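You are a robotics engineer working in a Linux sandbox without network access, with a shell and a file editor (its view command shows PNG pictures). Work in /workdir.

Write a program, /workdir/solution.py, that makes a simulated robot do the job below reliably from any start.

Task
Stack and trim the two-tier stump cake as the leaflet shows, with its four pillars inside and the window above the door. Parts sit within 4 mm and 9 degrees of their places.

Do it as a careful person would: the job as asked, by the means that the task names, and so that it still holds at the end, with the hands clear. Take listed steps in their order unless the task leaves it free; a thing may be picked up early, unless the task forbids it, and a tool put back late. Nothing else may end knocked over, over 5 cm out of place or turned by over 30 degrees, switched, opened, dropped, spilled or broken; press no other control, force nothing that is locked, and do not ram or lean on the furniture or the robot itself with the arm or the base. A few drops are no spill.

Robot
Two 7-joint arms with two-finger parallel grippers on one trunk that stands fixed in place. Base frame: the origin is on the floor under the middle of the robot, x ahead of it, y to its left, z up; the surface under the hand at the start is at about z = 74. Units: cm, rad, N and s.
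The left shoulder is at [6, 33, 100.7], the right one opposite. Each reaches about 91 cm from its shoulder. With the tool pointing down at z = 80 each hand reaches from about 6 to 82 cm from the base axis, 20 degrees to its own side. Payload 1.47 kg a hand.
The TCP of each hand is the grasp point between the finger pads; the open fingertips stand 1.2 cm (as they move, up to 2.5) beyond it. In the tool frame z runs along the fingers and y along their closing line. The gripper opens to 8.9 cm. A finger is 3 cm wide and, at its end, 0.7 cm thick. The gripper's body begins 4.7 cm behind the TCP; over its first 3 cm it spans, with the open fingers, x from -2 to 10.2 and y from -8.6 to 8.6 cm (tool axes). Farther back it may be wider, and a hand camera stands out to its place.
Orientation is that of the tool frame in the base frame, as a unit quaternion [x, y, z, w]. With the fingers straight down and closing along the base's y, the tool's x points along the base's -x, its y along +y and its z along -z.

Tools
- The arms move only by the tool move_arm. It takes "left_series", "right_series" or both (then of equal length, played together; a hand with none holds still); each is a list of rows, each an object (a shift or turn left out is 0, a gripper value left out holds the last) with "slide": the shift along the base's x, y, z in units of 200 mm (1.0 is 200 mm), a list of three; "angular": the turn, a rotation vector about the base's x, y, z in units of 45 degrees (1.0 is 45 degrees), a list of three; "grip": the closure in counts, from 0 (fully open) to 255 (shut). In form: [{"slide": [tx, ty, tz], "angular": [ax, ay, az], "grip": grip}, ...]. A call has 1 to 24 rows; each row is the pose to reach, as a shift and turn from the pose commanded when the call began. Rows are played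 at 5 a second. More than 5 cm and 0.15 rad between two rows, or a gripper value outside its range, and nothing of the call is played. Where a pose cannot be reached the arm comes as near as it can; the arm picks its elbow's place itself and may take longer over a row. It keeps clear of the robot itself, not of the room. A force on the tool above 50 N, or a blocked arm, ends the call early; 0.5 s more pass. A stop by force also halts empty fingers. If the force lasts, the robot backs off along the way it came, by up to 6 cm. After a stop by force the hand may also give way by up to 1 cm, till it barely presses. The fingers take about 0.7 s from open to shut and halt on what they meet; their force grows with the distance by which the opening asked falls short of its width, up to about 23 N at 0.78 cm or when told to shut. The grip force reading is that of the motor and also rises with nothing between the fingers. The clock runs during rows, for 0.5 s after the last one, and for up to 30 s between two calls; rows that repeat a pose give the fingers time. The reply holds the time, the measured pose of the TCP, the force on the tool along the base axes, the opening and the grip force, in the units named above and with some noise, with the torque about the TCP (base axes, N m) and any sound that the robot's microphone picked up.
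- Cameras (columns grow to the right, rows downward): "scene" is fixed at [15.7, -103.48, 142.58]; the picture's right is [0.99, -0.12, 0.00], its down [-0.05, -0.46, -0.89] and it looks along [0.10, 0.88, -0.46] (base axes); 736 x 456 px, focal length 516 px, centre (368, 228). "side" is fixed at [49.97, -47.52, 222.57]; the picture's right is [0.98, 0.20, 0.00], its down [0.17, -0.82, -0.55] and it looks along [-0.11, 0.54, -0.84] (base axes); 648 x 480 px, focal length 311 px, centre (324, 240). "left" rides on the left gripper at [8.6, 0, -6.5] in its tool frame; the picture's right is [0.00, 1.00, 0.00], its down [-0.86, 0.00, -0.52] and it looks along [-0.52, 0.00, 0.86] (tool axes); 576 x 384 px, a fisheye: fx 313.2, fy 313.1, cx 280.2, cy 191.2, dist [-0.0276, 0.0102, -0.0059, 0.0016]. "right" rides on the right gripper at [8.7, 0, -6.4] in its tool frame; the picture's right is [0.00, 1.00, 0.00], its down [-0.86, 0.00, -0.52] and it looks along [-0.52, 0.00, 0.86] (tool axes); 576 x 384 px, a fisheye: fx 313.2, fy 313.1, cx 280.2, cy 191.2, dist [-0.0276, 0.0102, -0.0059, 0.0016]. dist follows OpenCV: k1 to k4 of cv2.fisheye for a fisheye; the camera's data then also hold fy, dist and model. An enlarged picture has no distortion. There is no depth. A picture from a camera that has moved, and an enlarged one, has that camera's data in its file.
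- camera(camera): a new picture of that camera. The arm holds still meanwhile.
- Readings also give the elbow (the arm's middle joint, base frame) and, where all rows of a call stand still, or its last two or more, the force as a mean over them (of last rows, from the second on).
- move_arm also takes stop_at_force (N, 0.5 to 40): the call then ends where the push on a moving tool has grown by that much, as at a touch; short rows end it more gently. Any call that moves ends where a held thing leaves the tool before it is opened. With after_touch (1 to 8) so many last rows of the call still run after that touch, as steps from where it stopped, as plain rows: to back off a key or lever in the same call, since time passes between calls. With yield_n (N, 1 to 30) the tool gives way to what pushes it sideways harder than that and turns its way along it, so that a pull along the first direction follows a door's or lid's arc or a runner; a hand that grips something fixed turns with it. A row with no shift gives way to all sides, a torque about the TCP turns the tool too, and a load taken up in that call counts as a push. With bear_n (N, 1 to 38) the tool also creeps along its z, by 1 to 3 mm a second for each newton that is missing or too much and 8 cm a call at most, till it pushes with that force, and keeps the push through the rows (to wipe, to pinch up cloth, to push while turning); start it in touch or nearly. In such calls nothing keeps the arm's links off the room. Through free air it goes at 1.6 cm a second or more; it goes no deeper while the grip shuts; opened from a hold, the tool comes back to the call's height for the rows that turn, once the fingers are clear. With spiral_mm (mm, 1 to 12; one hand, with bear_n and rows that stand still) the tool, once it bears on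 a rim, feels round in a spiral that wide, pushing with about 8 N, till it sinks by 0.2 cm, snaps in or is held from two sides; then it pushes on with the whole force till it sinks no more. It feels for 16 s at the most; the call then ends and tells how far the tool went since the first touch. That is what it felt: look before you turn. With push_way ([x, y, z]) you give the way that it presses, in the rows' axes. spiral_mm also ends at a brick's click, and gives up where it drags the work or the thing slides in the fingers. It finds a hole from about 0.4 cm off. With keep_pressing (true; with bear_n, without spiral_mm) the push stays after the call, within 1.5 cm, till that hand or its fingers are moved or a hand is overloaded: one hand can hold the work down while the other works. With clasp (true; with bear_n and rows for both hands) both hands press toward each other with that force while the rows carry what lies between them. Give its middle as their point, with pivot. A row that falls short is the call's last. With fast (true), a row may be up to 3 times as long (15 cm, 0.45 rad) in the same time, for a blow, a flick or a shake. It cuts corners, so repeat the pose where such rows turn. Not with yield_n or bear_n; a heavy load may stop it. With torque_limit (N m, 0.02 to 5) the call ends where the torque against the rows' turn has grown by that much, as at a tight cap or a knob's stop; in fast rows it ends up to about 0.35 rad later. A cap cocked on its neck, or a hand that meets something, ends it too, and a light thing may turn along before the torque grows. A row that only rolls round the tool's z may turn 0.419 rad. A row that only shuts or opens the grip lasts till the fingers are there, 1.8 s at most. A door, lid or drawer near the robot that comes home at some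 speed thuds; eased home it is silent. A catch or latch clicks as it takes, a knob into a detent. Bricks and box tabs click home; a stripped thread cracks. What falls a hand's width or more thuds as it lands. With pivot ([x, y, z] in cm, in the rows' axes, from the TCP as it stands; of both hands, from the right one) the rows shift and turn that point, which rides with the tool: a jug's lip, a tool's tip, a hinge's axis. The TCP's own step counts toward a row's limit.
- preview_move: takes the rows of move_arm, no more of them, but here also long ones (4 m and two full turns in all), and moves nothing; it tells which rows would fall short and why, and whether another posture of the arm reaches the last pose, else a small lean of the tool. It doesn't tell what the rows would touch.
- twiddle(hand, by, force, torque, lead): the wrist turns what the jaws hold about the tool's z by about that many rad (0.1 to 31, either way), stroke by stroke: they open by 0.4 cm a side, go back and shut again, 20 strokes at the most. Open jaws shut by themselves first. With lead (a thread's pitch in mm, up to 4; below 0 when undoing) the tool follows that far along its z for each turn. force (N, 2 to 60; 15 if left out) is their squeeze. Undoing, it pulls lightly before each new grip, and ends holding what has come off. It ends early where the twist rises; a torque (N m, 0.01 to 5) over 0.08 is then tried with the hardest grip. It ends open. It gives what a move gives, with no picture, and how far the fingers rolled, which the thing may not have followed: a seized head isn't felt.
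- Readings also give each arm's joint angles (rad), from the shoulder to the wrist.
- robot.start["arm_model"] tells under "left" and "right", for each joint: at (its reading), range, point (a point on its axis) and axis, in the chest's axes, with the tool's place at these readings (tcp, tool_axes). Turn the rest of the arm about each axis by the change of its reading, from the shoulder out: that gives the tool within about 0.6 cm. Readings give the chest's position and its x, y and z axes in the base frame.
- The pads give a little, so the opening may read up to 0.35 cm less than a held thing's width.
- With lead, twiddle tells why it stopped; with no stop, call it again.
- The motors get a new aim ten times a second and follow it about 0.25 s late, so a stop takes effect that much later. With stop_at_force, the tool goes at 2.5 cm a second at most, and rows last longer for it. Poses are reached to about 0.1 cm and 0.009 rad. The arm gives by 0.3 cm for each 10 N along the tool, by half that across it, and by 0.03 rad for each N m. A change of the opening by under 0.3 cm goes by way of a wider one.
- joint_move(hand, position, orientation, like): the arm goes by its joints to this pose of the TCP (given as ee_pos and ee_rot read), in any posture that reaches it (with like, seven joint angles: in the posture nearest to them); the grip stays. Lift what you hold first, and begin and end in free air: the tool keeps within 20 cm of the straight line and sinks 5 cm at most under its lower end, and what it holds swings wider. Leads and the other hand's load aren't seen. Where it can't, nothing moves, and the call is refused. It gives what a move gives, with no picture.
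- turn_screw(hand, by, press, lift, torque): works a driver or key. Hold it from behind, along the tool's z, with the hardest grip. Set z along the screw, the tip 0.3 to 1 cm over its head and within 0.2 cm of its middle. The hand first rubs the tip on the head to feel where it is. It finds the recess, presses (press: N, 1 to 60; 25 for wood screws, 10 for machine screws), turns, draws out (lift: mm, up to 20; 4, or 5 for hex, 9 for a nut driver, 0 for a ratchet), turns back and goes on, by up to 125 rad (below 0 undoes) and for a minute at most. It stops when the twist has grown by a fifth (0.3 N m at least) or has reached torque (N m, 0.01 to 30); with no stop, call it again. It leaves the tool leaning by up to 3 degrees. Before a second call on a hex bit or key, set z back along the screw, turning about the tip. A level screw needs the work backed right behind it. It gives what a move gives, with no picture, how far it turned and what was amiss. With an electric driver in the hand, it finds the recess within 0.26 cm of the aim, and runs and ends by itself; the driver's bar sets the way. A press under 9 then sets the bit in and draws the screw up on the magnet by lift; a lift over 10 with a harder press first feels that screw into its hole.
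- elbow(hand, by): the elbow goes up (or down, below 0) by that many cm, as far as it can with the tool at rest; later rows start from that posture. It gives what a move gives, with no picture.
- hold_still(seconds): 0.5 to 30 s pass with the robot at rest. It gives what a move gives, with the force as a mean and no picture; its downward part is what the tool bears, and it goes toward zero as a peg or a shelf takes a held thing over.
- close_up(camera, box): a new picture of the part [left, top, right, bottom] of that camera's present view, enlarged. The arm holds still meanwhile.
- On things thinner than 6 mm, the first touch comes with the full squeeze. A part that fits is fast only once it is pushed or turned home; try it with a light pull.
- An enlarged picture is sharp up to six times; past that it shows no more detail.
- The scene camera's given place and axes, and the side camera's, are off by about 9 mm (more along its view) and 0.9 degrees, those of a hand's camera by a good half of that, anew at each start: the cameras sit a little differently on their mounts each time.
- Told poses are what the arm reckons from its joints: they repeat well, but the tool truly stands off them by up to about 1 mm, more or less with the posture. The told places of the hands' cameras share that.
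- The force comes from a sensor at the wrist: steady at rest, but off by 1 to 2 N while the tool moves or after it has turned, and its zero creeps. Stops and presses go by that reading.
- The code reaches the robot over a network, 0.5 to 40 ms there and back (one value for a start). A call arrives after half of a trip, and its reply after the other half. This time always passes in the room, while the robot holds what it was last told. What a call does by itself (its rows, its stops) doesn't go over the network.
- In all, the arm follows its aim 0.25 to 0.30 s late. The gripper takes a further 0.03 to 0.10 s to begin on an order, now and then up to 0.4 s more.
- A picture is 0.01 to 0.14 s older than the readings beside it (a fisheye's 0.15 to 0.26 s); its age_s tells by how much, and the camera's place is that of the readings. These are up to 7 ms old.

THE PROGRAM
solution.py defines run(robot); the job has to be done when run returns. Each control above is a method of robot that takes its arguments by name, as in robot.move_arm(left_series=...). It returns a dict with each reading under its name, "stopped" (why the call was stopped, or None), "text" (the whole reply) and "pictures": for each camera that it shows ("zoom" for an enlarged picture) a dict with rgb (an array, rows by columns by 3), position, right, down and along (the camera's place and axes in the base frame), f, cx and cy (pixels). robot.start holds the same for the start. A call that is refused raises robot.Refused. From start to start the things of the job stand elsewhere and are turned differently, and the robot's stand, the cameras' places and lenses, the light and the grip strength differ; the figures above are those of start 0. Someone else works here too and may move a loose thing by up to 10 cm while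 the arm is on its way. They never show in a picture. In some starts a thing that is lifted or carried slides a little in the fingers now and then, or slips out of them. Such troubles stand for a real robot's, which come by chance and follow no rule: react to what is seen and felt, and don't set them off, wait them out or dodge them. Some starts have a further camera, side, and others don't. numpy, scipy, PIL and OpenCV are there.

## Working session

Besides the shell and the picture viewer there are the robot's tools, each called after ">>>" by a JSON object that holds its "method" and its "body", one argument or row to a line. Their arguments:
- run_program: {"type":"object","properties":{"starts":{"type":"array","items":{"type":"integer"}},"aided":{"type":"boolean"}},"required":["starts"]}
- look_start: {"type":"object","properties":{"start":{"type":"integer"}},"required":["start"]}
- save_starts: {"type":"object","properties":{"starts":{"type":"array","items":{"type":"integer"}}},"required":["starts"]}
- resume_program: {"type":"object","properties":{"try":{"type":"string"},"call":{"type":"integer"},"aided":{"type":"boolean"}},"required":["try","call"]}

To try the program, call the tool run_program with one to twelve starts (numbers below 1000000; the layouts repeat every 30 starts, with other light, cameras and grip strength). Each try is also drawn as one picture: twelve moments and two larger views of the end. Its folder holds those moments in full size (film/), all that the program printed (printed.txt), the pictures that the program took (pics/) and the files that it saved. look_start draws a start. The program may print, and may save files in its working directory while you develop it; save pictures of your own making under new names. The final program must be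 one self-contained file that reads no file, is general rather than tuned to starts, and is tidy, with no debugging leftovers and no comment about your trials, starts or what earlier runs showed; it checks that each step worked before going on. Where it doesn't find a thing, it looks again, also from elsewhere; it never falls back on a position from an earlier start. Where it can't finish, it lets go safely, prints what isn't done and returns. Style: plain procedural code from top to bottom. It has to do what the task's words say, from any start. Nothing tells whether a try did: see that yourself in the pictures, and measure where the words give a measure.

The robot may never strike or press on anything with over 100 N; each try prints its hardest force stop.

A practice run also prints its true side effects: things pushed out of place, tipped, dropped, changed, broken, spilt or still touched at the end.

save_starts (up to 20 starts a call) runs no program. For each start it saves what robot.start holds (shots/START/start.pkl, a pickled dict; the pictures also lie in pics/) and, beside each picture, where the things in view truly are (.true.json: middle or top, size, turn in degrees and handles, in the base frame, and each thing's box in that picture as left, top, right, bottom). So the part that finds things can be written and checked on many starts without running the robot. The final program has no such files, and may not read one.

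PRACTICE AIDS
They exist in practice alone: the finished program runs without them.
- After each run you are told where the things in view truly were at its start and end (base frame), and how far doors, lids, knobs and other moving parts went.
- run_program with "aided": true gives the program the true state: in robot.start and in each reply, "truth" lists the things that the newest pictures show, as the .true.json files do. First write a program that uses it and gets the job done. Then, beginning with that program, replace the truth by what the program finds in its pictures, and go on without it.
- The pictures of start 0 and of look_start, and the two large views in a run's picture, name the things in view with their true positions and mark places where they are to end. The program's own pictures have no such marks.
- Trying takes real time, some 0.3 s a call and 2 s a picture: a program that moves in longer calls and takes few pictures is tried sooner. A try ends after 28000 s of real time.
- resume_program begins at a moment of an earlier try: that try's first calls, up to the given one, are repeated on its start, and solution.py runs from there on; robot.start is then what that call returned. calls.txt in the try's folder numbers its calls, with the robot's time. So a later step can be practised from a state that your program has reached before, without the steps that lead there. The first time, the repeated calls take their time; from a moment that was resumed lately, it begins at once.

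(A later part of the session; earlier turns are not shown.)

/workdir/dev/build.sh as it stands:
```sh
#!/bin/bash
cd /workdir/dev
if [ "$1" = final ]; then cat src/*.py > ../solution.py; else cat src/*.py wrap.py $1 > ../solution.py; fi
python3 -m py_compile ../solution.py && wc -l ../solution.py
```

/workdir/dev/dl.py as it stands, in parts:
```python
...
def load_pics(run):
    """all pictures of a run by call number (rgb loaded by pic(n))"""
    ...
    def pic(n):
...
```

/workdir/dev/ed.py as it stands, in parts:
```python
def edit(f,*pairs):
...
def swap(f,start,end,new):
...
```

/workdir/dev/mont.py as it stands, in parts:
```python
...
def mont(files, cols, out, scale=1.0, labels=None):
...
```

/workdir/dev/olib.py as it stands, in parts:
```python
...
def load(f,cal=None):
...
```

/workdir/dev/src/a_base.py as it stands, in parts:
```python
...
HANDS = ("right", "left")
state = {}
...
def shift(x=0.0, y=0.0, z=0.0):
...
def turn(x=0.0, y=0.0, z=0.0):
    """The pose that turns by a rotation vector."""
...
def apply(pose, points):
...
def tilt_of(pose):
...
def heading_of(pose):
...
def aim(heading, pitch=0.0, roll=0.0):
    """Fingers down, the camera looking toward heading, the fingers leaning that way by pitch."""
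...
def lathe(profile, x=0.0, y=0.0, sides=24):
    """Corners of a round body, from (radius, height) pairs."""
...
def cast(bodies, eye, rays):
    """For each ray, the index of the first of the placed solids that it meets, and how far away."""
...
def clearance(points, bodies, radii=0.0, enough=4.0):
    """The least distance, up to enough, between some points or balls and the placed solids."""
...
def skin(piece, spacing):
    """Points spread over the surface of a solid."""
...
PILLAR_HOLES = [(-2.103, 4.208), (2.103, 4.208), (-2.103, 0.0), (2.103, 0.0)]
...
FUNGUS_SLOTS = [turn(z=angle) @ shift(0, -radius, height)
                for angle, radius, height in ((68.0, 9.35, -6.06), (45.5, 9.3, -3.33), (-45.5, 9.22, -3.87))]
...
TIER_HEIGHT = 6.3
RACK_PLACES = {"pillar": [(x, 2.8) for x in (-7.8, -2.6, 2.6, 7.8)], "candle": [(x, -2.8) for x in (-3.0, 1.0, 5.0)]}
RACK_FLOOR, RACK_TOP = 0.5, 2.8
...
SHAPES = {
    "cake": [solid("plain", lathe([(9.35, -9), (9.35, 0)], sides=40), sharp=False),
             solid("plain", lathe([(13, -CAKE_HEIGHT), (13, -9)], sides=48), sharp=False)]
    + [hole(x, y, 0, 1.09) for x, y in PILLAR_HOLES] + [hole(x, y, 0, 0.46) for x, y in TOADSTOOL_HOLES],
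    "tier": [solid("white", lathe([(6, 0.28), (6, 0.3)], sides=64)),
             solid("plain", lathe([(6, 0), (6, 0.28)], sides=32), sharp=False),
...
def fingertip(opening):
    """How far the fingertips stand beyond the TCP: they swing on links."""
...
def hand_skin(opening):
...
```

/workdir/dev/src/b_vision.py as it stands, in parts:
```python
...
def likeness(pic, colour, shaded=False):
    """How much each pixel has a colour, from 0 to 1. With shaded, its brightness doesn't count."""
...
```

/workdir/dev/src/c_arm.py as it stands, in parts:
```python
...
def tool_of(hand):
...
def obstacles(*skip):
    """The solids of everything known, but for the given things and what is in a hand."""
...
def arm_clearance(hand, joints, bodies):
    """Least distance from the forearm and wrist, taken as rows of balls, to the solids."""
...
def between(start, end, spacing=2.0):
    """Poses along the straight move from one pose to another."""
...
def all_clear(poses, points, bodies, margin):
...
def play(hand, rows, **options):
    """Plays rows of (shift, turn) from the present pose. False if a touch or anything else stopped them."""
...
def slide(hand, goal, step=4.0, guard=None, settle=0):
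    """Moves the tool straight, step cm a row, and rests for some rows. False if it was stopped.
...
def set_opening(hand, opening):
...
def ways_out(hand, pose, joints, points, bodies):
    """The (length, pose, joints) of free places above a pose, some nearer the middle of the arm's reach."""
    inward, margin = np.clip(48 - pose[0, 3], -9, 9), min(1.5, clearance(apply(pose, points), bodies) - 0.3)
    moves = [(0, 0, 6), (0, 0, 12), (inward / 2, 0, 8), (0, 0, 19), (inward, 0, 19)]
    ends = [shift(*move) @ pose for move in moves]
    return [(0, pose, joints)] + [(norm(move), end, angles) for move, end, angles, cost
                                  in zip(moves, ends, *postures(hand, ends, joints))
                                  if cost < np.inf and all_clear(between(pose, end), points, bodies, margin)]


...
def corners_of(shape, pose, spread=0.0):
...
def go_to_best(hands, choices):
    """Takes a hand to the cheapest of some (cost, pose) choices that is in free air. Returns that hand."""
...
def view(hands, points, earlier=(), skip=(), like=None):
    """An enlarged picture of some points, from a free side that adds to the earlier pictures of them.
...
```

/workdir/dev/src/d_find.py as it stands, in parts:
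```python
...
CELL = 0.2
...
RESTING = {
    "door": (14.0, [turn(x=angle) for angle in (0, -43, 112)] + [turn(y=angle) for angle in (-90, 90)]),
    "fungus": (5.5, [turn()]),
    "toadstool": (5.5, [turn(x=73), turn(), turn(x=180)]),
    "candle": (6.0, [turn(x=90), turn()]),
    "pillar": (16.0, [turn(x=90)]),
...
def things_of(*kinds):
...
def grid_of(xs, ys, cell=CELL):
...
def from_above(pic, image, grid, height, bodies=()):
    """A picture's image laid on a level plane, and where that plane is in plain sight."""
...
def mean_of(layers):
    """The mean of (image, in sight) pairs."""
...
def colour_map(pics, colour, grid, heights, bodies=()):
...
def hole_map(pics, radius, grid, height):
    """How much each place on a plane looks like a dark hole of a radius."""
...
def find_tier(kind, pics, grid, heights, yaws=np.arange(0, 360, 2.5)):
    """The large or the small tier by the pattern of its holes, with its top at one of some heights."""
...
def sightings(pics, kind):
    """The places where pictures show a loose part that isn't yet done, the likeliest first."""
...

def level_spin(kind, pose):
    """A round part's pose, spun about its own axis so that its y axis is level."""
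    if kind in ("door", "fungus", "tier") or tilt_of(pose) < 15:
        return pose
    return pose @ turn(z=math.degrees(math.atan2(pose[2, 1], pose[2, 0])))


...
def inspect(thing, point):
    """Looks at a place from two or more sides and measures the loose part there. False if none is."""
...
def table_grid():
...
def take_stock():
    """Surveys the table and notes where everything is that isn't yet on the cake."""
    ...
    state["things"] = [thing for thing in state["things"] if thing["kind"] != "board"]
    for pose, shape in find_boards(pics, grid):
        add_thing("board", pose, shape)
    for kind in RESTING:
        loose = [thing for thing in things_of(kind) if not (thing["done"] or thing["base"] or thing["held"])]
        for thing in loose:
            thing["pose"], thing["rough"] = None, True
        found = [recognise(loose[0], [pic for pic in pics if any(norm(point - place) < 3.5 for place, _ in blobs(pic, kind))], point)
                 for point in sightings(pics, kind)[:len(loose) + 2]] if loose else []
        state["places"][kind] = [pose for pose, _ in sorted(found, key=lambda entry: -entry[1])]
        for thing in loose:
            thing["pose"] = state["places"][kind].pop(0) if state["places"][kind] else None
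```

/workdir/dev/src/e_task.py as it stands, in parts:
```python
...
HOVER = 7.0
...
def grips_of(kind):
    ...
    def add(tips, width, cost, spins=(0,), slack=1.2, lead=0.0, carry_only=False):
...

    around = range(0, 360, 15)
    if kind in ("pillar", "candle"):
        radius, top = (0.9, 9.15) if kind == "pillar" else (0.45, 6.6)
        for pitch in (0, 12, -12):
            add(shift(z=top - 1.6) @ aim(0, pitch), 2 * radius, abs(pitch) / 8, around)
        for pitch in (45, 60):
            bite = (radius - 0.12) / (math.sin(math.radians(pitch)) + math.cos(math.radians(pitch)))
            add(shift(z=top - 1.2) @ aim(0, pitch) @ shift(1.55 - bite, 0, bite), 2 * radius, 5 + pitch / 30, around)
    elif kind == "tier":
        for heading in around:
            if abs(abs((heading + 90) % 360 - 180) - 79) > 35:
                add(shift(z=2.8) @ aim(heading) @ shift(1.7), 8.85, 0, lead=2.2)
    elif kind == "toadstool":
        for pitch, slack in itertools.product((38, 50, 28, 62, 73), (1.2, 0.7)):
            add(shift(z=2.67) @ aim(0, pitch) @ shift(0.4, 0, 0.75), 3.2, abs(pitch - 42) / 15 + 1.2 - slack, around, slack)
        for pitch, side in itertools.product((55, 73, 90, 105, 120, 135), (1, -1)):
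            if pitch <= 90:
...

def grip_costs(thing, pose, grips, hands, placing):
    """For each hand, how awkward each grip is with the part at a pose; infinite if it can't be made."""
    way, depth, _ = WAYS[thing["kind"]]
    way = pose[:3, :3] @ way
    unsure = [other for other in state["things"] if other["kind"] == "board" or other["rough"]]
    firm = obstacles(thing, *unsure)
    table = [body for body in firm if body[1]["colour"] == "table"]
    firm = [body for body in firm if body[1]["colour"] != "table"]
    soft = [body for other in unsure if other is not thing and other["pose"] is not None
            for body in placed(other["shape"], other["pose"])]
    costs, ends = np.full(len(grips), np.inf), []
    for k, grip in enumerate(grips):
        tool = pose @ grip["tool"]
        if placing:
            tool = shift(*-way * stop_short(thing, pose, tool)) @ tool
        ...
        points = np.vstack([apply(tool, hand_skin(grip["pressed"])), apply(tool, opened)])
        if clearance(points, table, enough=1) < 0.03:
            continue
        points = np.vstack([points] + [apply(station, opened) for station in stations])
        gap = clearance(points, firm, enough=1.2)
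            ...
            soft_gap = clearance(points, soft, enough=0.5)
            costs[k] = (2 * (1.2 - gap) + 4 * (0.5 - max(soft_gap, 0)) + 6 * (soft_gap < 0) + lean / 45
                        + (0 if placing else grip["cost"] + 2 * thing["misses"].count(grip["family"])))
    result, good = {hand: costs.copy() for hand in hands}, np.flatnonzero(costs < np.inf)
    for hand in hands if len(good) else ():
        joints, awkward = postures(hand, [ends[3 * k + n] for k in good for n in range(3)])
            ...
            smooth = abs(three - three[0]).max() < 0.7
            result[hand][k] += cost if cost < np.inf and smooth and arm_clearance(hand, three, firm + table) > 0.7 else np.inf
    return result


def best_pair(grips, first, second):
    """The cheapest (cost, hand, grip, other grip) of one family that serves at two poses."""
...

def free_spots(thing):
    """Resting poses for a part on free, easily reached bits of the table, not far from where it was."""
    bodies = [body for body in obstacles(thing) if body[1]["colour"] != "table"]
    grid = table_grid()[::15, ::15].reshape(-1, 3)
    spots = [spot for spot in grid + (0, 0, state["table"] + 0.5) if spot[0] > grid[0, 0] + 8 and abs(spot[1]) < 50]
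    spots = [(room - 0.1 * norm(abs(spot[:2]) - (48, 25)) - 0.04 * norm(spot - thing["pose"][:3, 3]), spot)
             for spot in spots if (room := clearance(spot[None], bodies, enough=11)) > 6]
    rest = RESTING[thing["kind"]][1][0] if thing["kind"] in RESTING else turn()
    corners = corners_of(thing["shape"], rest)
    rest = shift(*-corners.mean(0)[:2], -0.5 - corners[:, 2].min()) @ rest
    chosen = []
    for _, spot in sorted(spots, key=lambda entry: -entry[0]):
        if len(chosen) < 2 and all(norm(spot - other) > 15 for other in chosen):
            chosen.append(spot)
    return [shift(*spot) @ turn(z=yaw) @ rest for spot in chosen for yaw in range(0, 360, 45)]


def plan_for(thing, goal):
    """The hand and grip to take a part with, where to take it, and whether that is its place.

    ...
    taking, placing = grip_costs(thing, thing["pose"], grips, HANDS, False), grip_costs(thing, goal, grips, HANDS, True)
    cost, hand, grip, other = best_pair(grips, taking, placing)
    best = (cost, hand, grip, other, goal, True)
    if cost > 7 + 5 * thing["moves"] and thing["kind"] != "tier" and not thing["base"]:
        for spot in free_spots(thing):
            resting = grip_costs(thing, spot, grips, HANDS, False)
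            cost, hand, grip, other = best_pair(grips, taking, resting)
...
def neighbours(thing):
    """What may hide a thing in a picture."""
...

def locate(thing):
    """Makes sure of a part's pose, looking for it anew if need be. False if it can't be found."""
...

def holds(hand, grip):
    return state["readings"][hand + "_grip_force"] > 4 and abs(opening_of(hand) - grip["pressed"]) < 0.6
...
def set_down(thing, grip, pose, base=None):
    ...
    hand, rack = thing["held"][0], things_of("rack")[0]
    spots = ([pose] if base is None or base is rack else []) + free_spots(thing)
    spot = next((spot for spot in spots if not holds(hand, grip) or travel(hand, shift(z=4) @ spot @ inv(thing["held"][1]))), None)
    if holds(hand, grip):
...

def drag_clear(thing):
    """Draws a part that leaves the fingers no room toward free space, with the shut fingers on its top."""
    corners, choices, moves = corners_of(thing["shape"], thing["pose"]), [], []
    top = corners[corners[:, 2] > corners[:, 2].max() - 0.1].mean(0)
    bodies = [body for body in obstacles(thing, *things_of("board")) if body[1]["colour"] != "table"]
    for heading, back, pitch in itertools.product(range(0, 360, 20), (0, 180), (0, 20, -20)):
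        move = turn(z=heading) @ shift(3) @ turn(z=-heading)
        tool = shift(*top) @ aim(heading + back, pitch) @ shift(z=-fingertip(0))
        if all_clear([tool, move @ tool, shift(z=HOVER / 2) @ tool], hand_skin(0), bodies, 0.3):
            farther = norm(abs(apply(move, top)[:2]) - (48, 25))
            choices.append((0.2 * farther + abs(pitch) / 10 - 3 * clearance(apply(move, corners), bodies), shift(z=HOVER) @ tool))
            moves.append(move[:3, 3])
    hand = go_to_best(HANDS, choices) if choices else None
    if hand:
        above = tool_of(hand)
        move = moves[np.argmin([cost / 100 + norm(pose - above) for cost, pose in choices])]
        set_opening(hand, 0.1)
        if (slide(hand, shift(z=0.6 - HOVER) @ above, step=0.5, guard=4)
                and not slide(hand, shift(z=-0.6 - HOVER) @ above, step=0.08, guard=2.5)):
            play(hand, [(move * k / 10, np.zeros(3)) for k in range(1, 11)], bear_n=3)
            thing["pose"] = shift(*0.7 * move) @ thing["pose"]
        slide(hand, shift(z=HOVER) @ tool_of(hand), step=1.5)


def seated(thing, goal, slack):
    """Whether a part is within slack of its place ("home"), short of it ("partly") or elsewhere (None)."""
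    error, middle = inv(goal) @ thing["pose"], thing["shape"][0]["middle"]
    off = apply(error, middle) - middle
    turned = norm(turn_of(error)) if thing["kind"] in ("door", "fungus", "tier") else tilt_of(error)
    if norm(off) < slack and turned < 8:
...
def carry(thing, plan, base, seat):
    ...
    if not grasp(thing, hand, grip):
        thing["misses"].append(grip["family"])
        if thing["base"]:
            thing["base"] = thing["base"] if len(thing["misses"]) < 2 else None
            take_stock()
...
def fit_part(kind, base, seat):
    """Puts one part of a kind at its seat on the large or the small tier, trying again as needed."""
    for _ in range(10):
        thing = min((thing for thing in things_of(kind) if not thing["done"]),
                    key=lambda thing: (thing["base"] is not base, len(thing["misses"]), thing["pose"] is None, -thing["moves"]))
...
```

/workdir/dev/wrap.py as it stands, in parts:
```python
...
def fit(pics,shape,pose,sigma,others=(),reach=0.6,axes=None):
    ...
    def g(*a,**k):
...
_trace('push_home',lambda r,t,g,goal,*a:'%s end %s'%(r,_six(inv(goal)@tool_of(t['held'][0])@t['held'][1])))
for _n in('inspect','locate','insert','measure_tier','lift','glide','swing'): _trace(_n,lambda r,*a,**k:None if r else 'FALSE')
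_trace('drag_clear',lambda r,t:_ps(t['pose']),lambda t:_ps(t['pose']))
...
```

View /workdir/pics/m1.png

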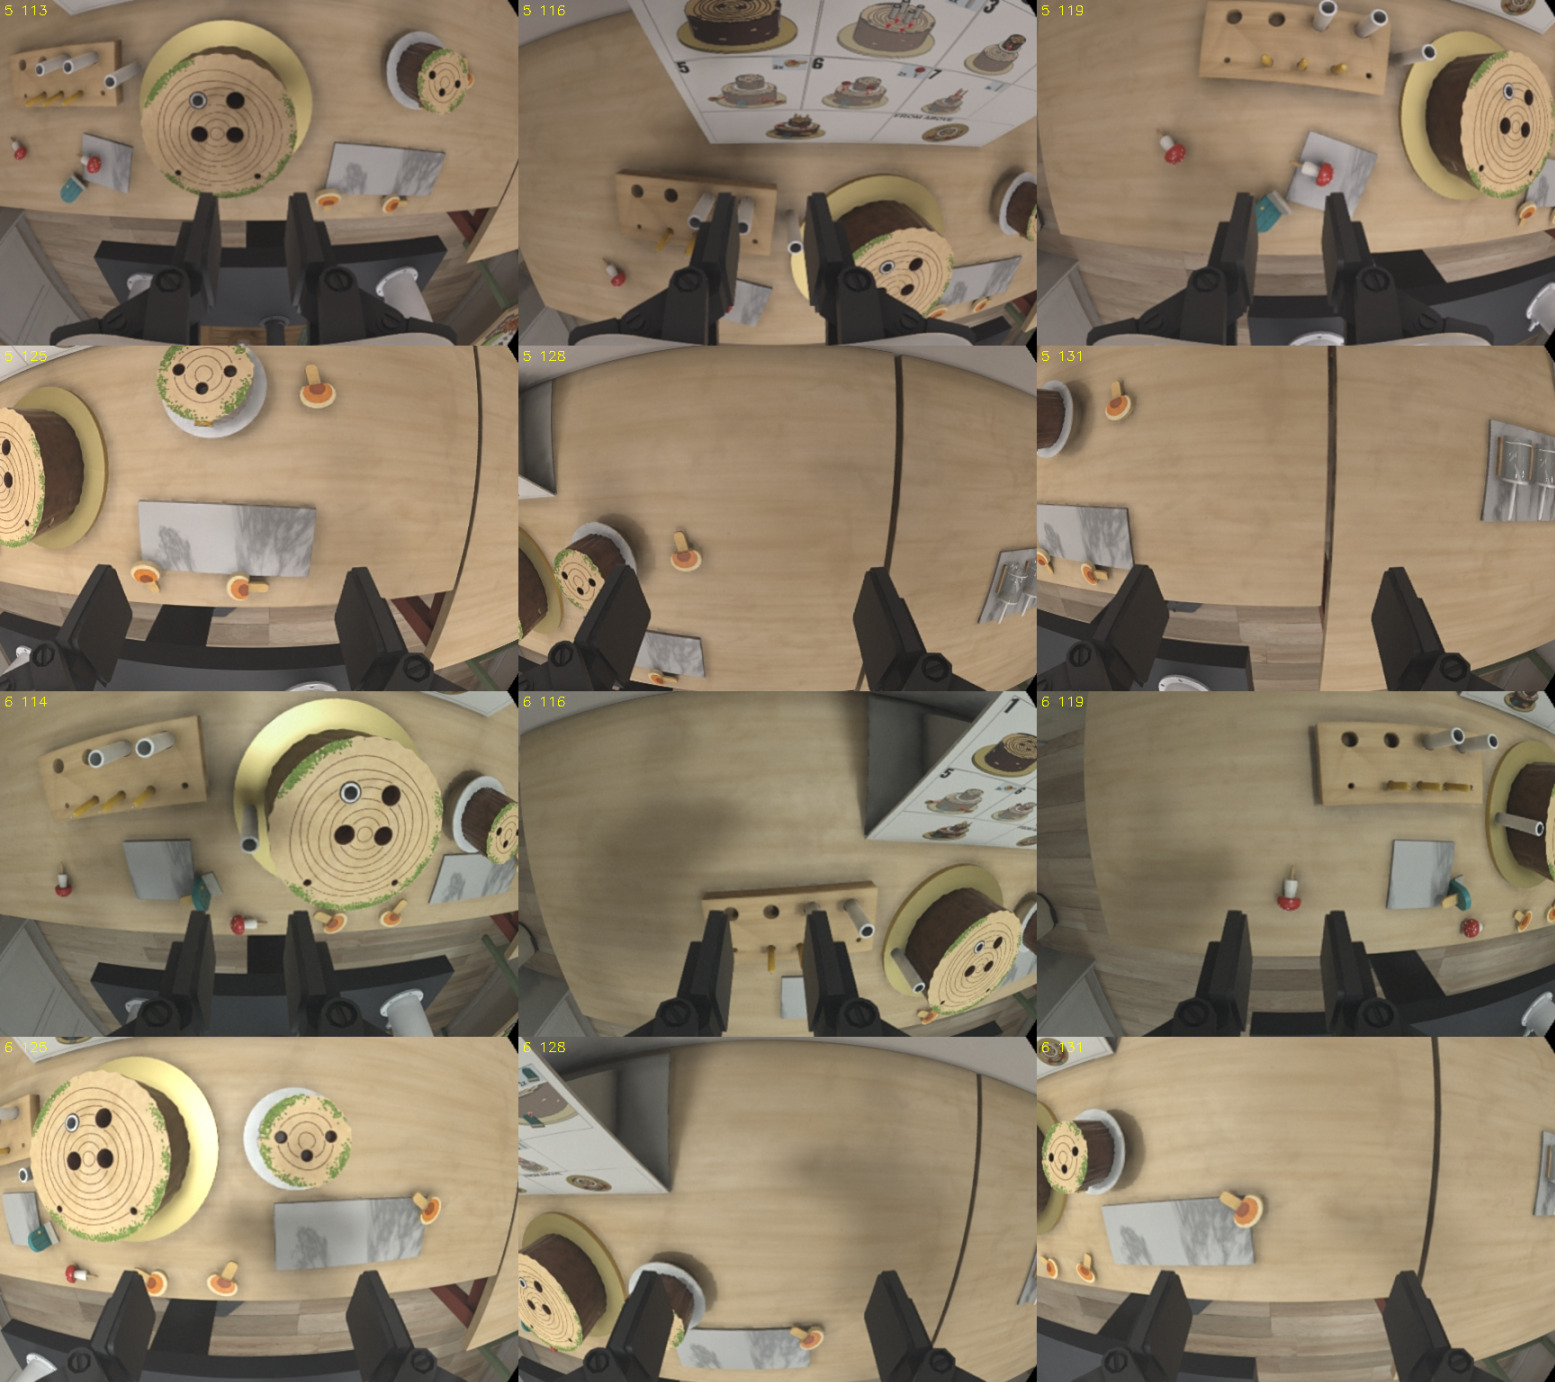

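```bash
cd /workdir/dev; cat > t33.py <<'EOF'
from dl import *
def load_state(run,n):
    f=max((f for f in glob.glob('/workdir/runs/%s/state_*.pkl'%run) if int(f[-8:-4])<=n))
    step,_,s=pickle.load(open(f,'rb')); state.update(s)
    for t in state['things']:
        if t['kind'] in SHAPES: t['shape']=SHAPES[t['kind']]
def standing(kind,pics,grid,bodies):
    eye=np.array([50,0,1e4]); sights=(grid+(0,0,state['table'])-eye).reshape(-1,3)
    rays=sights/norm(sights,axis=1,keepdims=True)
    ground=grid.copy(); ground[...,2]=(eye[2]+rays[:,2]*np.minimum(cast(bodies,eye,rays)[1],1e4)).reshape(grid.shape[:2]).clip(state['table'])
    colour=SHAPES[kind][0]['colour']; top=SHAPES[kind][0]['corners'][:,2].max()
    core=mean_of([from_above(pic,likeness(pic,colour,True),ground,z,bodies) for pic in pics for z in top*np.array([0.2,0.4,0.6,0.8])]).astype(np.float32)
    th=cv2.morphologyEx(core,cv2.MORPH_TOPHAT,np.ones((17,17)))
    hm=hole_map(pics,0.68,ground,top)
    rim=cv2.filter2D(colour_map(pics,'white',ground,[top]).astype(np.float32),-1,ringk)
    return ground,core,th,hm,rim
ringk=np.zeros((11,11),np.float32); cv2.circle(ringk,(5,5),4,1,1); ringk/=ringk.sum()
if __name__=='__main__':
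  ims=[]
  for r in (5,6):
    run='016_start%d'%r
    load_state(run,110); pic,ns,calls=load_pics(run)
    pics=[pic(n) for n in ns if 110<n<=136 and pic(n)['dist'] is not None][:6]
    P=[t for t in things_of('pillar') if not t['done']]
    bodies=obstacles(*P)
    t0=time.time(); g,core,th,hm,rim=standing('pillar',pics,table_grid(),bodies); print(time.time()-t0)
    for m in (core,th,hm,rim,np.sqrt(hm*rim)):
        ims.append(cv2.cvtColor((m.T[::-1,::-1][:,120:600]*255).clip(0,255).astype(np.uint8),cv2.COLOR_GRAY2BGR))
  mont([ims[k//2+5*(k%2)] for k in range(10)],2,'/workdir/pics/m1.png',1.0)
EOF
OMP_NUM_THREADS=1 python3 t33.py
```

```text
1.4793059825897217
1.4132988452911377
```

View /workdir/pics/m1.png

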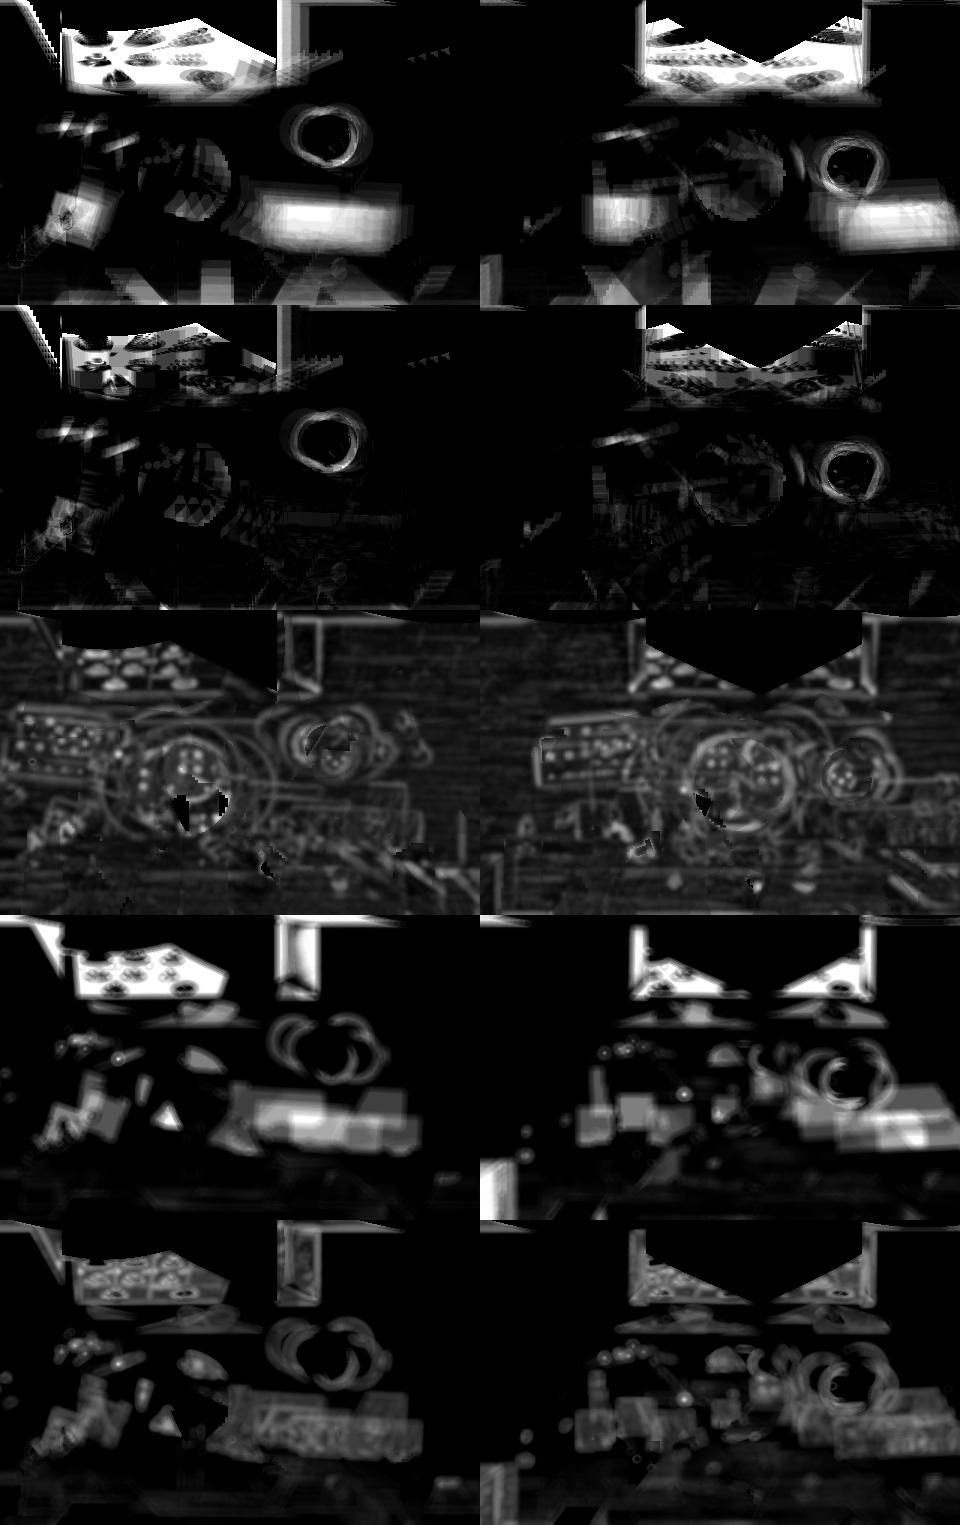

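```bash
cd /workdir/dev; cat > t34.py <<'EOF'
from dl import *
from t33 import load_state
import t33
def load_state(run,n):
    f=max((f for f in glob.glob('/workdir/runs/%s/state_*.pkl'%run) if int(f[-8:-4])<=n))
    step,_,s=pickle.load(open(f,'rb')); state.update(s)
    for t in state['things']:
        if t['kind'] in SHAPES: t['shape']=SHAPES[t['kind']]
def around(image,radius):
    return [np.roll(image,(j,i),(0,1)) for i,j in np.round(lathe([(radius/CELL,0)],sides=8)[:,:2]).astype(int)]
def ground_of(grid,bodies):
    eye=np.array([50,0,1e4]); sights=(grid+(0,0,state['table'])-eye).reshape(-1,3)
    rays=sights/norm(sights,axis=1,keepdims=True)
    ground=grid.copy(); ground[...,2]=(eye[2]+rays[:,2]*np.minimum(cast(bodies,eye,rays)[1],1e4)).reshape(grid.shape[:2]).clip(state['table'])
    return ground
def standing(kind,pics,grid,bodies):
    ground=ground_of(grid,bodies); total=0; cnt=0
    for pic in pics:
        if kind=='pillar':
            white,seen=from_above(pic,likeness(pic,'white'),ground,9.15,bodies)
            bright=from_above(pic,np.log(pic['rgb'].mean(2)+12),ground,9.15)[0]
            k=np.ones((2,2))
            s=(np.min(around(cv2.dilate(bright,k),0.8),0)-np.max(around(bright,0.25),0)).clip(0,0.6)/0.6*np.mean(around(cv2.dilate(white,k),0.8),0)
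        else:
            L=[from_above(pic,likeness(pic,'yellow',True),ground,z,bodies) for z in (1,2.3,3.6,4.9)]
            core=np.mean([a for a,_ in L],0); seen=np.all([b for _,b in L],0)
            s=(core-np.mean(around(core,1.2),0)).clip(0)
        total=total+cv2.dilate((s*seen).astype(np.float32),np.ones((3,3))); cnt=cnt+seen
    return ground,total/np.maximum(cnt,2)**0.5
def peaks(g,m,n=6):
    m=m.copy(); out=[]
    for _ in range(n):
        k=np.unravel_index(m.argmax(),m.shape); out.append((g[k],m[k])); m[norm(g[...,:2]-g[k][:2],axis=2)<2]=0
    return out
for r in (5,6,7,3):
    run='016_start%d'%r
    load_state(run,110); pic,ns,calls=load_pics(run)
    pics=[pic(n) for n in ns if 110<n<=136 and pic(n)['dist'] is not None][:6]
    for kind in ('pillar','candle'):
        P=[t for t in things_of(kind) if not t['done']]
        bodies=obstacles(*P)
        t0=time.time(); g,m=standing(kind,pics,table_grid(),bodies)
        print(r,kind,round(time.time()-t0,1),[(p[:2].round(1).tolist(),round(float(v),2),'*' if min(norm(p[:2]-t['pose'][:2,3]) for t in P)<1 else '') for p,v in peaks(g,m)])
EOF
OMP_NUM_THREADS=1 python3 t34.py
```

```text
5 pillar 0.6 [([59.4, 24.2], 1.66, ''), ([61.8, 31.2], 0.7, ''), ([62.0, 35.4], 0.68, '*'), ([77.8, 31.6], 0.56, ''), ([62.4, 28.2], 0.38, ''), ([63.0, 33.0], 0.33, '')]
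5 candle 1.1 [([58.0, 41.2], 1.51, '*'), ([57.0, 33.0], 1.3, '*'), ([57.2, 37.0], 1.25, '*'), ([56.2, -17.8], 0.65, ''), ([58.4, 35.4], 0.38, ''), ([58.0, 31.2], 0.32, '')]
6 pillar 0.6 [([57.5, 7.0], 1.87, ''), ([65.7, 22.8], 0.69, ''), ([66.5, 19.8], 0.63, ''), ([68.1, 17.2], 0.54, ''), ([66.9, 15.2], 0.53, ''), ([66.1, 17.8], 0.35, '')]
6 candle 1.0 [([60.9, 26.4], 1.46, '*'), ([60.7, 22.6], 1.42, '*'), ([61.1, 18.8], 1.22, '*'), ([65.7, 26.6], 0.55, ''), ([58.3, 26.2], 0.39, ''), ([60.5, 14.8], 0.39, '')]
7 pillar 0.6 [([62.0, 28.4], 0.6, ''), ([60.2, 21.8], 0.58, ''), ([59.4, 24.6], 0.58, ''), ([59.6, 29.4], 0.57, ''), ([60.4, 26.8], 0.43, ''), ([75.8, 24.0], 0.38, '')]
7 candle 1.1 [([54.8, 30.4], 1.56, '*'), ([54.6, 26.6], 1.5, '*'), ([55.0, 34.2], 1.28, '*'), ([53.8, -27.6], 0.52, ''), ([59.8, 29.2], 0.43, ''), ([56.0, 32.4], 0.38, '')]
3 pillar 0.6 [([62.2, 19.0], 0.7, ''), ([64.6, 13.2], 0.69, ''), ([64.2, 18.0], 0.57, ''), ([62.0, 16.0], 0.5, ''), ([62.6, 14.0], 0.37, ''), ([65.2, 27.2], 0.24, '')]
3 candle 1.0 [([57.4, 13.4], 1.51, '*'), ([56.8, 22.4], 1.21, '*'), ([57.2, 17.8], 1.21, '*'), ([56.6, 20.4], 0.88, ''), ([62.2, 17.0], 0.58, ''), ([58.4, 15.2], 0.55, '')]
```

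```bash
cd /workdir/dev; cat ed.py; cp -r src old/src_0400; cat > e1.py <<'EOF'
from ed import *
edit('d_find.py',
('''def level_spin(kind, pose):''','''def ground_of(grid, bodies):
    """A grid laid over the tops of some solids and into the rack's holes."""
    eye, rack = np.array([50, 0, 1e4]), things_of("rack")[0]
    sights = (grid + (0, 0, state["table"]) - eye).reshape(-1, 3)
    rays = sights / norm(sights, axis=1, keepdims=True)
    tops = (eye[2] + rays[:, 2] * cast(bodies, eye, rays)[1]).clip(state["table"]).reshape(grid.shape[:2])
    for place in apply(rack["pose"], [(x, y, 0) for places in RACK_PLACES.values() for x, y in places]):
        tops[(norm(grid[..., :2] - place[:2], axis=2) < 1.4) & (tops < place[2] + RACK_TOP + 0.1)] = place[2] + RACK_FLOOR
    return np.dstack([grid[..., :2], tops])


def circling(image, radius):
    """A map's values at eight places around each of its cells."""
    return [np.roll(image, (j, i), (0, 1)) for i, j in np.round(lathe([(radius / CELL, 0)], sides=8)[:, :2]).astype(int)]


def find_standing(kind, pics, grid):
    """The (pose, score) of places where a pillar's bright rim or a candle's shaft shows that it stands on end."""
    bodies, total, views = obstacles(), 0, 0
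    ground = ground_of(grid, bodies)
    for pic in pics:
        if kind == "pillar":
            white, seen = from_above(pic, likeness(pic, "white"), ground, 9.15, bodies)
            bright = from_above(pic, np.log(pic["rgb"].mean(2) + 12), ground, 9.15)[0]
            rim, white = (circling(cv2.dilate(image, np.ones((2, 2))), 0.8) for image in (bright, white))
            score = ((np.min(rim, 0) - np.max(circling(bright, 0.25), 0)) / 0.6).clip(0, 1) * np.mean(white, 0)
        else:
            layers = [from_above(pic, likeness(pic, "yellow", True), ground, z, bodies) for z in (2.6, 3.9, 5.2, 6.5)]
            shaft, seen = mean_of(layers), np.all([seen for _, seen in layers], 0)
            score = (shaft - np.mean(circling(shaft, 1.2), 0)).clip(0)
        total, views = total + cv2.dilate(score * seen, np.ones((3, 3))), views + seen
    scores = cv2.blur(total / np.sqrt(np.maximum(views, 2)), (3, 3)) / 1.6
    peaks = (scores == ndimage.maximum_filter(scores, 15)) & (scores > 0.45)
    return [(shift(*place), score) for place, score in zip(ground[peaks], scores[peaks])]


def level_spin(kind, pose):'''),
('''                 for point in sightings(pics, kind)[:len(loose) + 2]] if loose else []
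''','''                 for point in sightings(pics, kind)[:len(loose) + 2]] if loose else []
        found += find_standing(kind, pics, grid) if loose and kind in RACK_PLACES else []
'''))
edit('c_arm.py',
('''    inward, margin = np.clip(48 - pose[0, 3], -9, 9), min(1.5, clearance(apply(pose, points), bodies) - 0.3)
    moves = [(0, 0, 6), (0, 0, 12), (inward / 2, 0, 8), (0, 0, 19), (inward, 0, 19)]
''','''    outward, margin = pose[:2, 3] - state["arm"][hand]["points"][0, :2], min(1.5, clearance(apply(pose, points), bodies) - 0.3)
    inward = outward / norm(outward) * np.clip(45 - norm(outward), -14, 9)
    moves = [(0, 0, 6), (0, 0, 12), (*inward / 2, 8), (0, 0, 19), (*inward, 19)]
'''))
edit('e_task.py',
('''            add(shift(z=top - 1.2) @ aim(0, pitch) @ shift(1.55 - bite, 0, bite), 2 * radius, 5 + pitch / 30, around)
''','''            add(shift(z=top - 1.2) @ aim(0, pitch) @ shift(1.55 - bite, 0, bite), 2 * radius, 5 + pitch / 30, around, 1.0)
        for share, pitch in itertools.product((0.5, 0.15, 0.85), (90, -90)):
            add(shift(z=share * top) @ aim(0, pitch) @ shift(z=radius - 0.12), 2 * radius, 1 + 3 * abs(share - 0.5),
                (0, 180), 0.8, carry_only=True)
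'''),
('''    firm = obstacles(thing, *unsure)
    table = [body for body in firm if body[1]["colour"] == "table"]
    firm = [body for body in firm if body[1]["colour"] != "table"]
''','''    below, firm = split_at(obstacles(thing, *unsure), state["table"] if placing else corners_of(thing["shape"], pose)[:, 2].min())
'''),
('''        if clearance(points, table, enough=1) < 0.03:
            continue
''','''        floor_gap = clearance(points, below, enough=0.03)
        if floor_gap < -0.12:
            continue
'''),
('''            costs[k] = (2 * (1.2 - gap) + 4 * (0.5 - max(soft_gap, 0)) + 6 * (soft_gap < 0) + lean / 45
                        + (0 if placing else grip["cost"] + 2 * thing["misses"].count(grip["family"])))
    result, good = {hand: costs.copy() for hand in hands}, np.flatnonzero(costs < np.inf)
''','''            costs[k] = (2 * (1.2 - gap) + 4 * (0.5 - max(soft_gap, 0)) + 6 * (soft_gap < 0) + 15 * (0.03 - floor_gap) + lean / 45
                        + (0 if placing else grip["cost"] + 2 * thing["misses"].count(grip["family"])))
    result, good = {hand: costs + thing["misses"].count(hand) for hand in hands}, np.flatnonzero(costs < np.inf)
'''),
('arm_clearance(hand, three, firm + table)','arm_clearance(hand, three, firm + below)'),
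('''def grip_costs(thing''','''def split_at(bodies, height):
    """The solids that reach no higher than about a height, and the others."""
    low = [apply(pose, piece["corners"])[:, 2].max() < height + 0.3 for pose, piece in bodies]
    return list(itertools.compress(bodies, low)), list(itertools.compress(bodies, np.logical_not(low)))


def grip_costs(thing'''),
)
swap('e_task.py','def free_spots(thing):','def plan_for(','''def free_spots(thing):
    """Resting poses for a part on free bits of the table: near it, and in easy reach of either hand."""
    bodies, grid = split_at(obstacles(thing), state["table"])[1], table_grid()[::10, ::10].reshape(-1, 3)
    spots = [(room, spot) for spot in grid + (0, 0, state["table"] + 0.5) if spot[0] > grid[0, 0] + 8 and abs(spot[1]) < 50
             and (room := clearance(spot[None], bodies, enough=9)) > 5.5]
    rest = RESTING[thing["kind"]][1][0] if thing["kind"] in RESTING else turn()
    corners, chosen = corners_of(thing["shape"], rest), []
    rest = shift(*-corners.mean(0)[:2], -0.5 - corners[:, 2].min()) @ rest
    for wish in (thing["pose"][:2, 3], (45, 0), (45, 30), (45, -30)):
        if spots:
            chosen.append(max(spots, key=lambda entry: entry[0] - 0.2 * norm(entry[1][:2] - wish))[1])
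            spots = [entry for entry in spots if norm(entry[1] - chosen[-1]) > 8]
    return [shift(*spot) @ turn(z=yaw) @ rest for spot in chosen for yaw in range(0, 360, 45)]


''')
edit('e_task.py',
('''    cost, hand, grip, other = best_pair(grips, taking, placing)
    best =''','''    if thing["kind"] == "pillar" and tilt_of(thing["pose"]) > 45:
        flipped = thing["pose"] @ shift(z=9.15) @ turn(y=180)
        by_other_end = grip_costs(thing, flipped, grips, HANDS, False)
        if best_pair(grips, by_other_end, placing)[0] < best_pair(grips, taking, placing)[0]:
            thing["pose"], taking = flipped, by_other_end
    cost, hand, grip, other = best_pair(grips, taking, placing)
    best ='''),
('''    if cost > 7 + 5 * thing["moves"] and thing["kind"] != "tier" and not thing["base"]:
        for spot in free_spots(thing):
            resting''','''    usual = 7 + 7 * (thing["kind"] in RACK_PLACES) + 5 * thing["moves"]
    for spot in free_spots(thing) if thing["kind"] != "tier" and not thing["base"] and cost > usual else ():
        if best[0] > usual - 2:
            resting'''),
)
swap('e_task.py','def locate(thing):','def holds(','''def measure_upright(thing):
    """Measures the small tier, or a pillar or candle that stands on end, from two sides. False if it isn't there."""
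    pics, pose = [], thing["pose"]
    for _ in range(2):
        pic = view(HANDS, corners_of(thing["shape"], pose), pics, skip=[thing])
        if not pic:
            return False
        pics.append(pic)
    if thing["kind"] == "tier":
        x, y, z = apply(pose, (0, 0, TIER_HEIGHT))
        pose, _ = find_tier("tier", pics, grid_of((x - 5, x + 5), (y - 5, y + 5)), z + np.arange(-1.5, 1.6, 0.75))
    pose, support = fit(pics, thing["shape"], pose, (1, 1, 1, 8, 8, 8), neighbours(thing), reach=1.0)
    if support > 0.55:
        thing["pose"] = pose
    return support > 0.55


def locate(thing):
    """Makes sure of a part's pose, looking for it anew if need be. False if it can't be found."""
    kind = thing["kind"]
    for again in range(4):
        if again:
            take_stock()
        if thing["base"] and thing["base"]["pose"][2, 3] > 0:
            return True
        while not thing["base"] and thing["pose"] is not None:
            upright = kind == "tier" or kind in RACK_PLACES and tilt_of(thing["pose"]) < 15
            if measure_upright(thing) if upright else inspect(thing, apply(thing["pose"], thing["shape"][0]["middle"])):
                thing["rough"] = False
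                return True
            thing["pose"] = state["places"][kind].pop(0) if state["places"].get(kind) else None
    return False


''')
swap('e_task.py','def drag_clear(thing):','def seated(','''def drag_clear(thing):
    """Draws a part that leaves the fingers no room toward free space, with the shut fingers on its top."""
    points, choices, moves = apply(thing["pose"], np.vstack([skin(piece, 1.0) for piece in thing["shape"]])), [], []
    top = points[points[:, 2] > points[:, 2].max() - 0.1].mean(0)
    bodies = split_at(obstacles(thing), points[:, 2].min())[1]
    for heading in range(0, 360, 10):
        way, lengths = turn(z=heading)[:3, 0], np.arange(0, 15.1, 1.5)
        gaps = np.array([clearance(points + way * length, bodies, enough=3) for length in lengths])
        gains = [gap - 0.05 * length - 0.05 * norm(abs((top + way * length)[:2]) - (48, 25)) for gap, length in zip(gaps, lengths)]
        gains = np.where(np.minimum.accumulate(gaps) > min(gaps[0], 0.3) - 0.25, gains, -np.inf)
        move = way * np.clip(lengths[gains.argmax()], 3, 7.5)
        for back, pitch in itertools.product((0, 180), (0, 20, -20)) if gains.argmax() else ():
            tool = shift(*top) @ aim(heading + back, pitch) @ shift(z=-fingertip(0))
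            if all_clear(between(tool, shift(*move) @ tool) + [shift(z=HOVER / 2) @ tool], hand_skin(0), bodies, 0.15):
                choices.append((abs(pitch) / 10 - 8 * gains.max(), shift(z=HOVER) @ tool))
                moves.append(move)
    hand = go_to_best(HANDS, choices) if choices else None
    if hand:
        above = tool_of(hand)
        move = moves[np.argmin([cost / 100 + norm(pose - above) for cost, pose in choices])]
        set_opening(hand, 0.1)
        if (slide(hand, shift(z=0.6 - HOVER) @ above, step=0.5, guard=4)
                and not slide(hand, shift(z=-0.6 - HOVER) @ above, step=0.08, guard=2.5)):
            play(hand, [(move * k / 20, np.zeros(3)) for k in range(1, 21)], bear_n=3)
            thing["pose"] = shift(*0.7 * move) @ thing["pose"]
        slide(hand, shift(z=HOVER) @ tool_of(hand), step=1.5)


''')
s=open('src/e_task.py').read()
s=s.replace('thing["misses"].append(grip["family"])','thing["misses"] += [hand, grip["family"]]').replace('if len(thing["misses"]) < 2 else None','if len(thing["misses"]) < 4 else None').replace('for _ in range(10):\n        thing = min','for _ in range(16):\n        thing = min')
open('src/e_task.py','w').write(s)
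EOF
python3 e1.py; sed -i "s/'measure_tier'/'measure_upright'/" wrap.py; ./build.sh
```

```text
def edit(f,*pairs):
    f='/workdir/dev/'+f; s=open(f).read()
    for a,b in pairs:
        assert s.count(a)==1,(f,s.count(a),a)
        s=s.replace(a,b)
    open(f,'w').write(s)
def swap(f,start,end,new):
    f='/workdir/dev/'+f; s=open(f).read(); a=s.index(start); b=s.index(end,a+1) if end else len(s)
    open(f,'w').write(s[:a]+new+s[b:])
1763 ../solution.pyTraceback (most recent call last):
  File "/workdir/dev/e1.py", line 2, in <module>
    edit('d_find.py',
    ~~~~^^^^^^^^^^^^^
    ('''def level_spin(kind, pose):''','''def ground_of(grid, bodies):
    ^^^^^^^^^^^^^^^^^^^^^^^^^^^^^^^^^^^^^^^^^^^^^^^^^^^^^^^^^^^^^^^^^^
    ...<38 lines>...
            found += find_standing(kind, pics, grid) if loose and kind in RACK_PLACES else []
            ^^^^^^^^^^^^^^^^^^^^^^^^^^^^^^^^^^^^^^^^^^^^^^^^^^^^^^^^^^^^^^^^^^^^^^^^^^^^^^^^^
    '''))
    ^^^^^
  File "/workdir/dev/ed.py", line 2, in edit
    f='/workdir/dev/'+f; s=open(f).read()
                           ~~~~^^^
FileNotFoundError: [Errno 2] No such file or directory: '/workdir/dev/d_find.py'
```

```bash
cd /workdir/dev; sed -i "s#f='/workdir/dev/'+f;#f='/workdir/dev/'+('src/' if f[1]=='_' and f[0] in 'abcde' else '')+f;#" ed.py; python3 e1.py && ./build.sh && grep -n "usual" -A8 src/e_task.py | head -40
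```

```text
1818 ../solution.py
173:    usual = 7 + 7 * (thing["kind"] in RACK_PLACES) + 5 * thing["moves"]
174:    for spot in free_spots(thing) if thing["kind"] != "tier" and not thing["base"] and cost > usual else ():
175:        if best[0] > usual - 2:
176-            resting = grip_costs(thing, spot, grips, HANDS, False)
177-            cost, hand, grip, other = best_pair(grips, taking, resting)
178-            cost += best_pair(grips, resting, placing)[0] - 2 + 5 * thing["moves"]
179-            if cost < best[0]:
180-                best = (cost, hand, grip, other, spot, False)
181-    cost, hand, grip, other, target, final = best
182-    if cost == np.inf:
183-        return None
```

```bash
cd /workdir/dev; cat > e2.py <<'EOF'
from ed import *
edit('e_task.py',
('''    usual = 7 + 7 * (thing["kind"] in RACK_PLACES) + 5 * thing["moves"]
    for spot in free_spots(thing) if thing["kind"] != "tier" and not thing["base"] and cost > usual else ():
        if best[0] > usual - 2:
''','''    for spot in free_spots(thing, RESTING[thing["kind"]][1][0]) if thing["kind"] != "tier" and not thing["base"] else ():
        if best[0] > 7 + 5 * thing["moves"]:
'''),
('''def free_spots(thing):
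    """Resting poses for a part on free bits of the table: near it, and in easy reach of either hand."""''',
'''def free_spots(thing, rest):
    """Poses for a part, tilted like rest, on free bits of the table: near it, and in easy reach of either hand."""'''),
('''    rest = RESTING[thing["kind"]][1][0] if thing["kind"] in RESTING else turn()
''',''),
('''    spots = ([pose] if base is None or base is rack else []) + free_spots(thing)
''','''    spots = ([pose] if base is None or base is rack else []) + free_spots(thing, pose)
'''))
EOF
python3 e2.py; cat > t35.py <<'EOF'
from dl import *
def load_state(run,n):
    f=max((f for f in glob.glob('/workdir/runs/%s/state_*.pkl'%run) if int(f[-8:-4])<=n))
    step,_,s=pickle.load(open(f,'rb')); state.update(s)
    for t in state['things']:
        if t['kind'] in SHAPES: t['shape']=SHAPES[t['kind']]
def ps(T): return '%s h%.0f t%.0f'%(T[:3,3].round(1),heading_of(T),tilt_of(T))
def show(th,goal):
    t0=time.time(); p=plan_for(th,goal)
    print(th['kind'],ps(th['pose']),'%.0fs'%(time.time()-t0),None if p is None else (p['hand'],p['grip']['family'],round(p['cost'],1),p['final'],ps(th['pose']@p['grip']['tool']),ps(p['target']@p['grip']['tool'])))
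    return p
if __name__=='__main__':
  for r,pose in ((5,shift(59.4,24.3,74)),(6,shift(57.4,7.05,75.2)),(7,shift(66.46,17.77,74.85)@turn(z=9.9-180)@turn(y=90)),(3,shift(60.62,28.21,77.68)@turn(z=-78.6)@turn(y=90))):
    run='016_start%d'%r
    load_state(run,110); pic,ns,calls=load_pics(run)
    pics=[pic(n) for n in ns if 110<n<=136 and pic(n)['dist'] is not None][:6]
    rack=things_of('rack')[0]
    P=[t for t in things_of('pillar') if not t['done']]; th=P[0]; old=th['pose']; th['base']=None; th['pose']=None
    print(r,[(ps(p),round(s,2)) for p,s in find_standing('pillar',pics,table_grid())])
    th['pose']=pose
    show(th,things_of('cake')[0]['pose']@shift(*PILLAR_HOLES[1],-9))
    for t in things_of('pillar','candle'):
        if not t['done']: t['pose']=None
    print([(ps(p),round(s,2)) for k in RACK_PLACES for p,s in find_standing(k,pics,table_grid())])
  load_state('016_start3',558)
  th=[t for t in things_of('fungus') if not t['done']][0]
  show(th,things_of('cake')[0]['pose']@FUNGUS_SLOTS[2])
  th['pose']=shift(43.29,41.15,74.59)@turn(z=7)
  show(th,things_of('cake')[0]['pose']@FUNGUS_SLOTS[2])
EOF
OMP_NUM_THREADS=1 python3 t35.py
```

```text
5 [('[59.6 24.2 74. ] h0 t0', np.float64(1.03))]
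pillar [59.4 24.3 74. ] h0 t0 2s ('left', 0, np.float64(1.7), True, '[59.4 24.3 84. ] h30 t180', '[56.5  8.7 85.2] h43 t180')
[('[59.6 24.2 74. ] h0 t0', np.float64(1.03)), ('[62.4 30.  74.5] h0 t0', np.float64(0.75)), ('[63.  35.2 74.5] h0 t0', np.float64(0.7)), ('[56.8 33.4 74.5] h0 t0', np.float64(0.81)), ('[57.2 37.6 74.5] h0 t0', np.float64(0.81)), ('[57.6 41.6 74.5] h0 t0', np.float64(0.97))]
6 [('[57.5  7.2 75.2] h0 t0', np.float64(1.04))]
pillar [57.4  7.  75.2] h0 t0 3s ('left', 72, np.float64(10.1), True, '[57.4  9.1 83.8] h90 t135', '[60.6 -6.  83.8] h180 t135')
[('[57.5  7.2 75.2] h0 t0', np.float64(1.04)), ('[66.9 16.2 74.5] h0 t0', np.float64(1.06)), ('[66.5 21.4 74.5] h0 t0', np.float64(0.87)), ('[60.9 18.6 74.5] h0 t0', np.float64(0.76)), ('[60.5 22.8 74.5] h0 t0', np.float64(0.85)), ('[60.3 26.4 74.5] h0 t0', np.float64(0.94))]
7 []
pillar [66.5 17.8 74.8] h-170 t90 3s None
[('[60.2 23.4 74.5] h0 t0', np.float64(0.78)), ('[60.4 28.6 74.5] h0 t0', np.float64(1.05)), ('[54.6 26.4 74.5] h0 t0', np.float64(0.95)), ('[54.8 30.6 74.5] h0 t0', np.float64(0.97)), ('[55.  34.6 74.5] h0 t0', np.float64(0.81))]
3 []
pillar [62.4 19.2 77.7] h101 t90 3s ('left', 72, np.float64(9.4), True, '[60.7 27.7 79.8] h-79 t135', '[ 54.7 -12.1  83.8] h-180 t135')
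[('[63.8 12.  74.5] h0 t0', np.float64(0.74)), ('[63.  17.4 74.5] h0 t0', np.float64(1.02)), ('[57.8 14.  74.5] h0 t0', np.float64(1.06)), ('[57.2 18.  74.5] h0 t0', np.float64(0.74)), ('[57.  22.4 74.5] h0 t0', np.float64(0.77))]
fungus [ 44.3 -28.4  75.4] h168 t1 2s ('right', 19, np.float64(3.3), False, '[ 44.6 -27.1  77.3] h-72 t179', '[ 53.6 -30.5  76.5] h120 t180')
fungus [43.3 41.2 74.6] h7 t0 6s ('left', 0, np.float64(0.5), False, '[43.5 39.3 76.6] h-83 t176', '[37.6  3.  76.5] h-90 t176')
```

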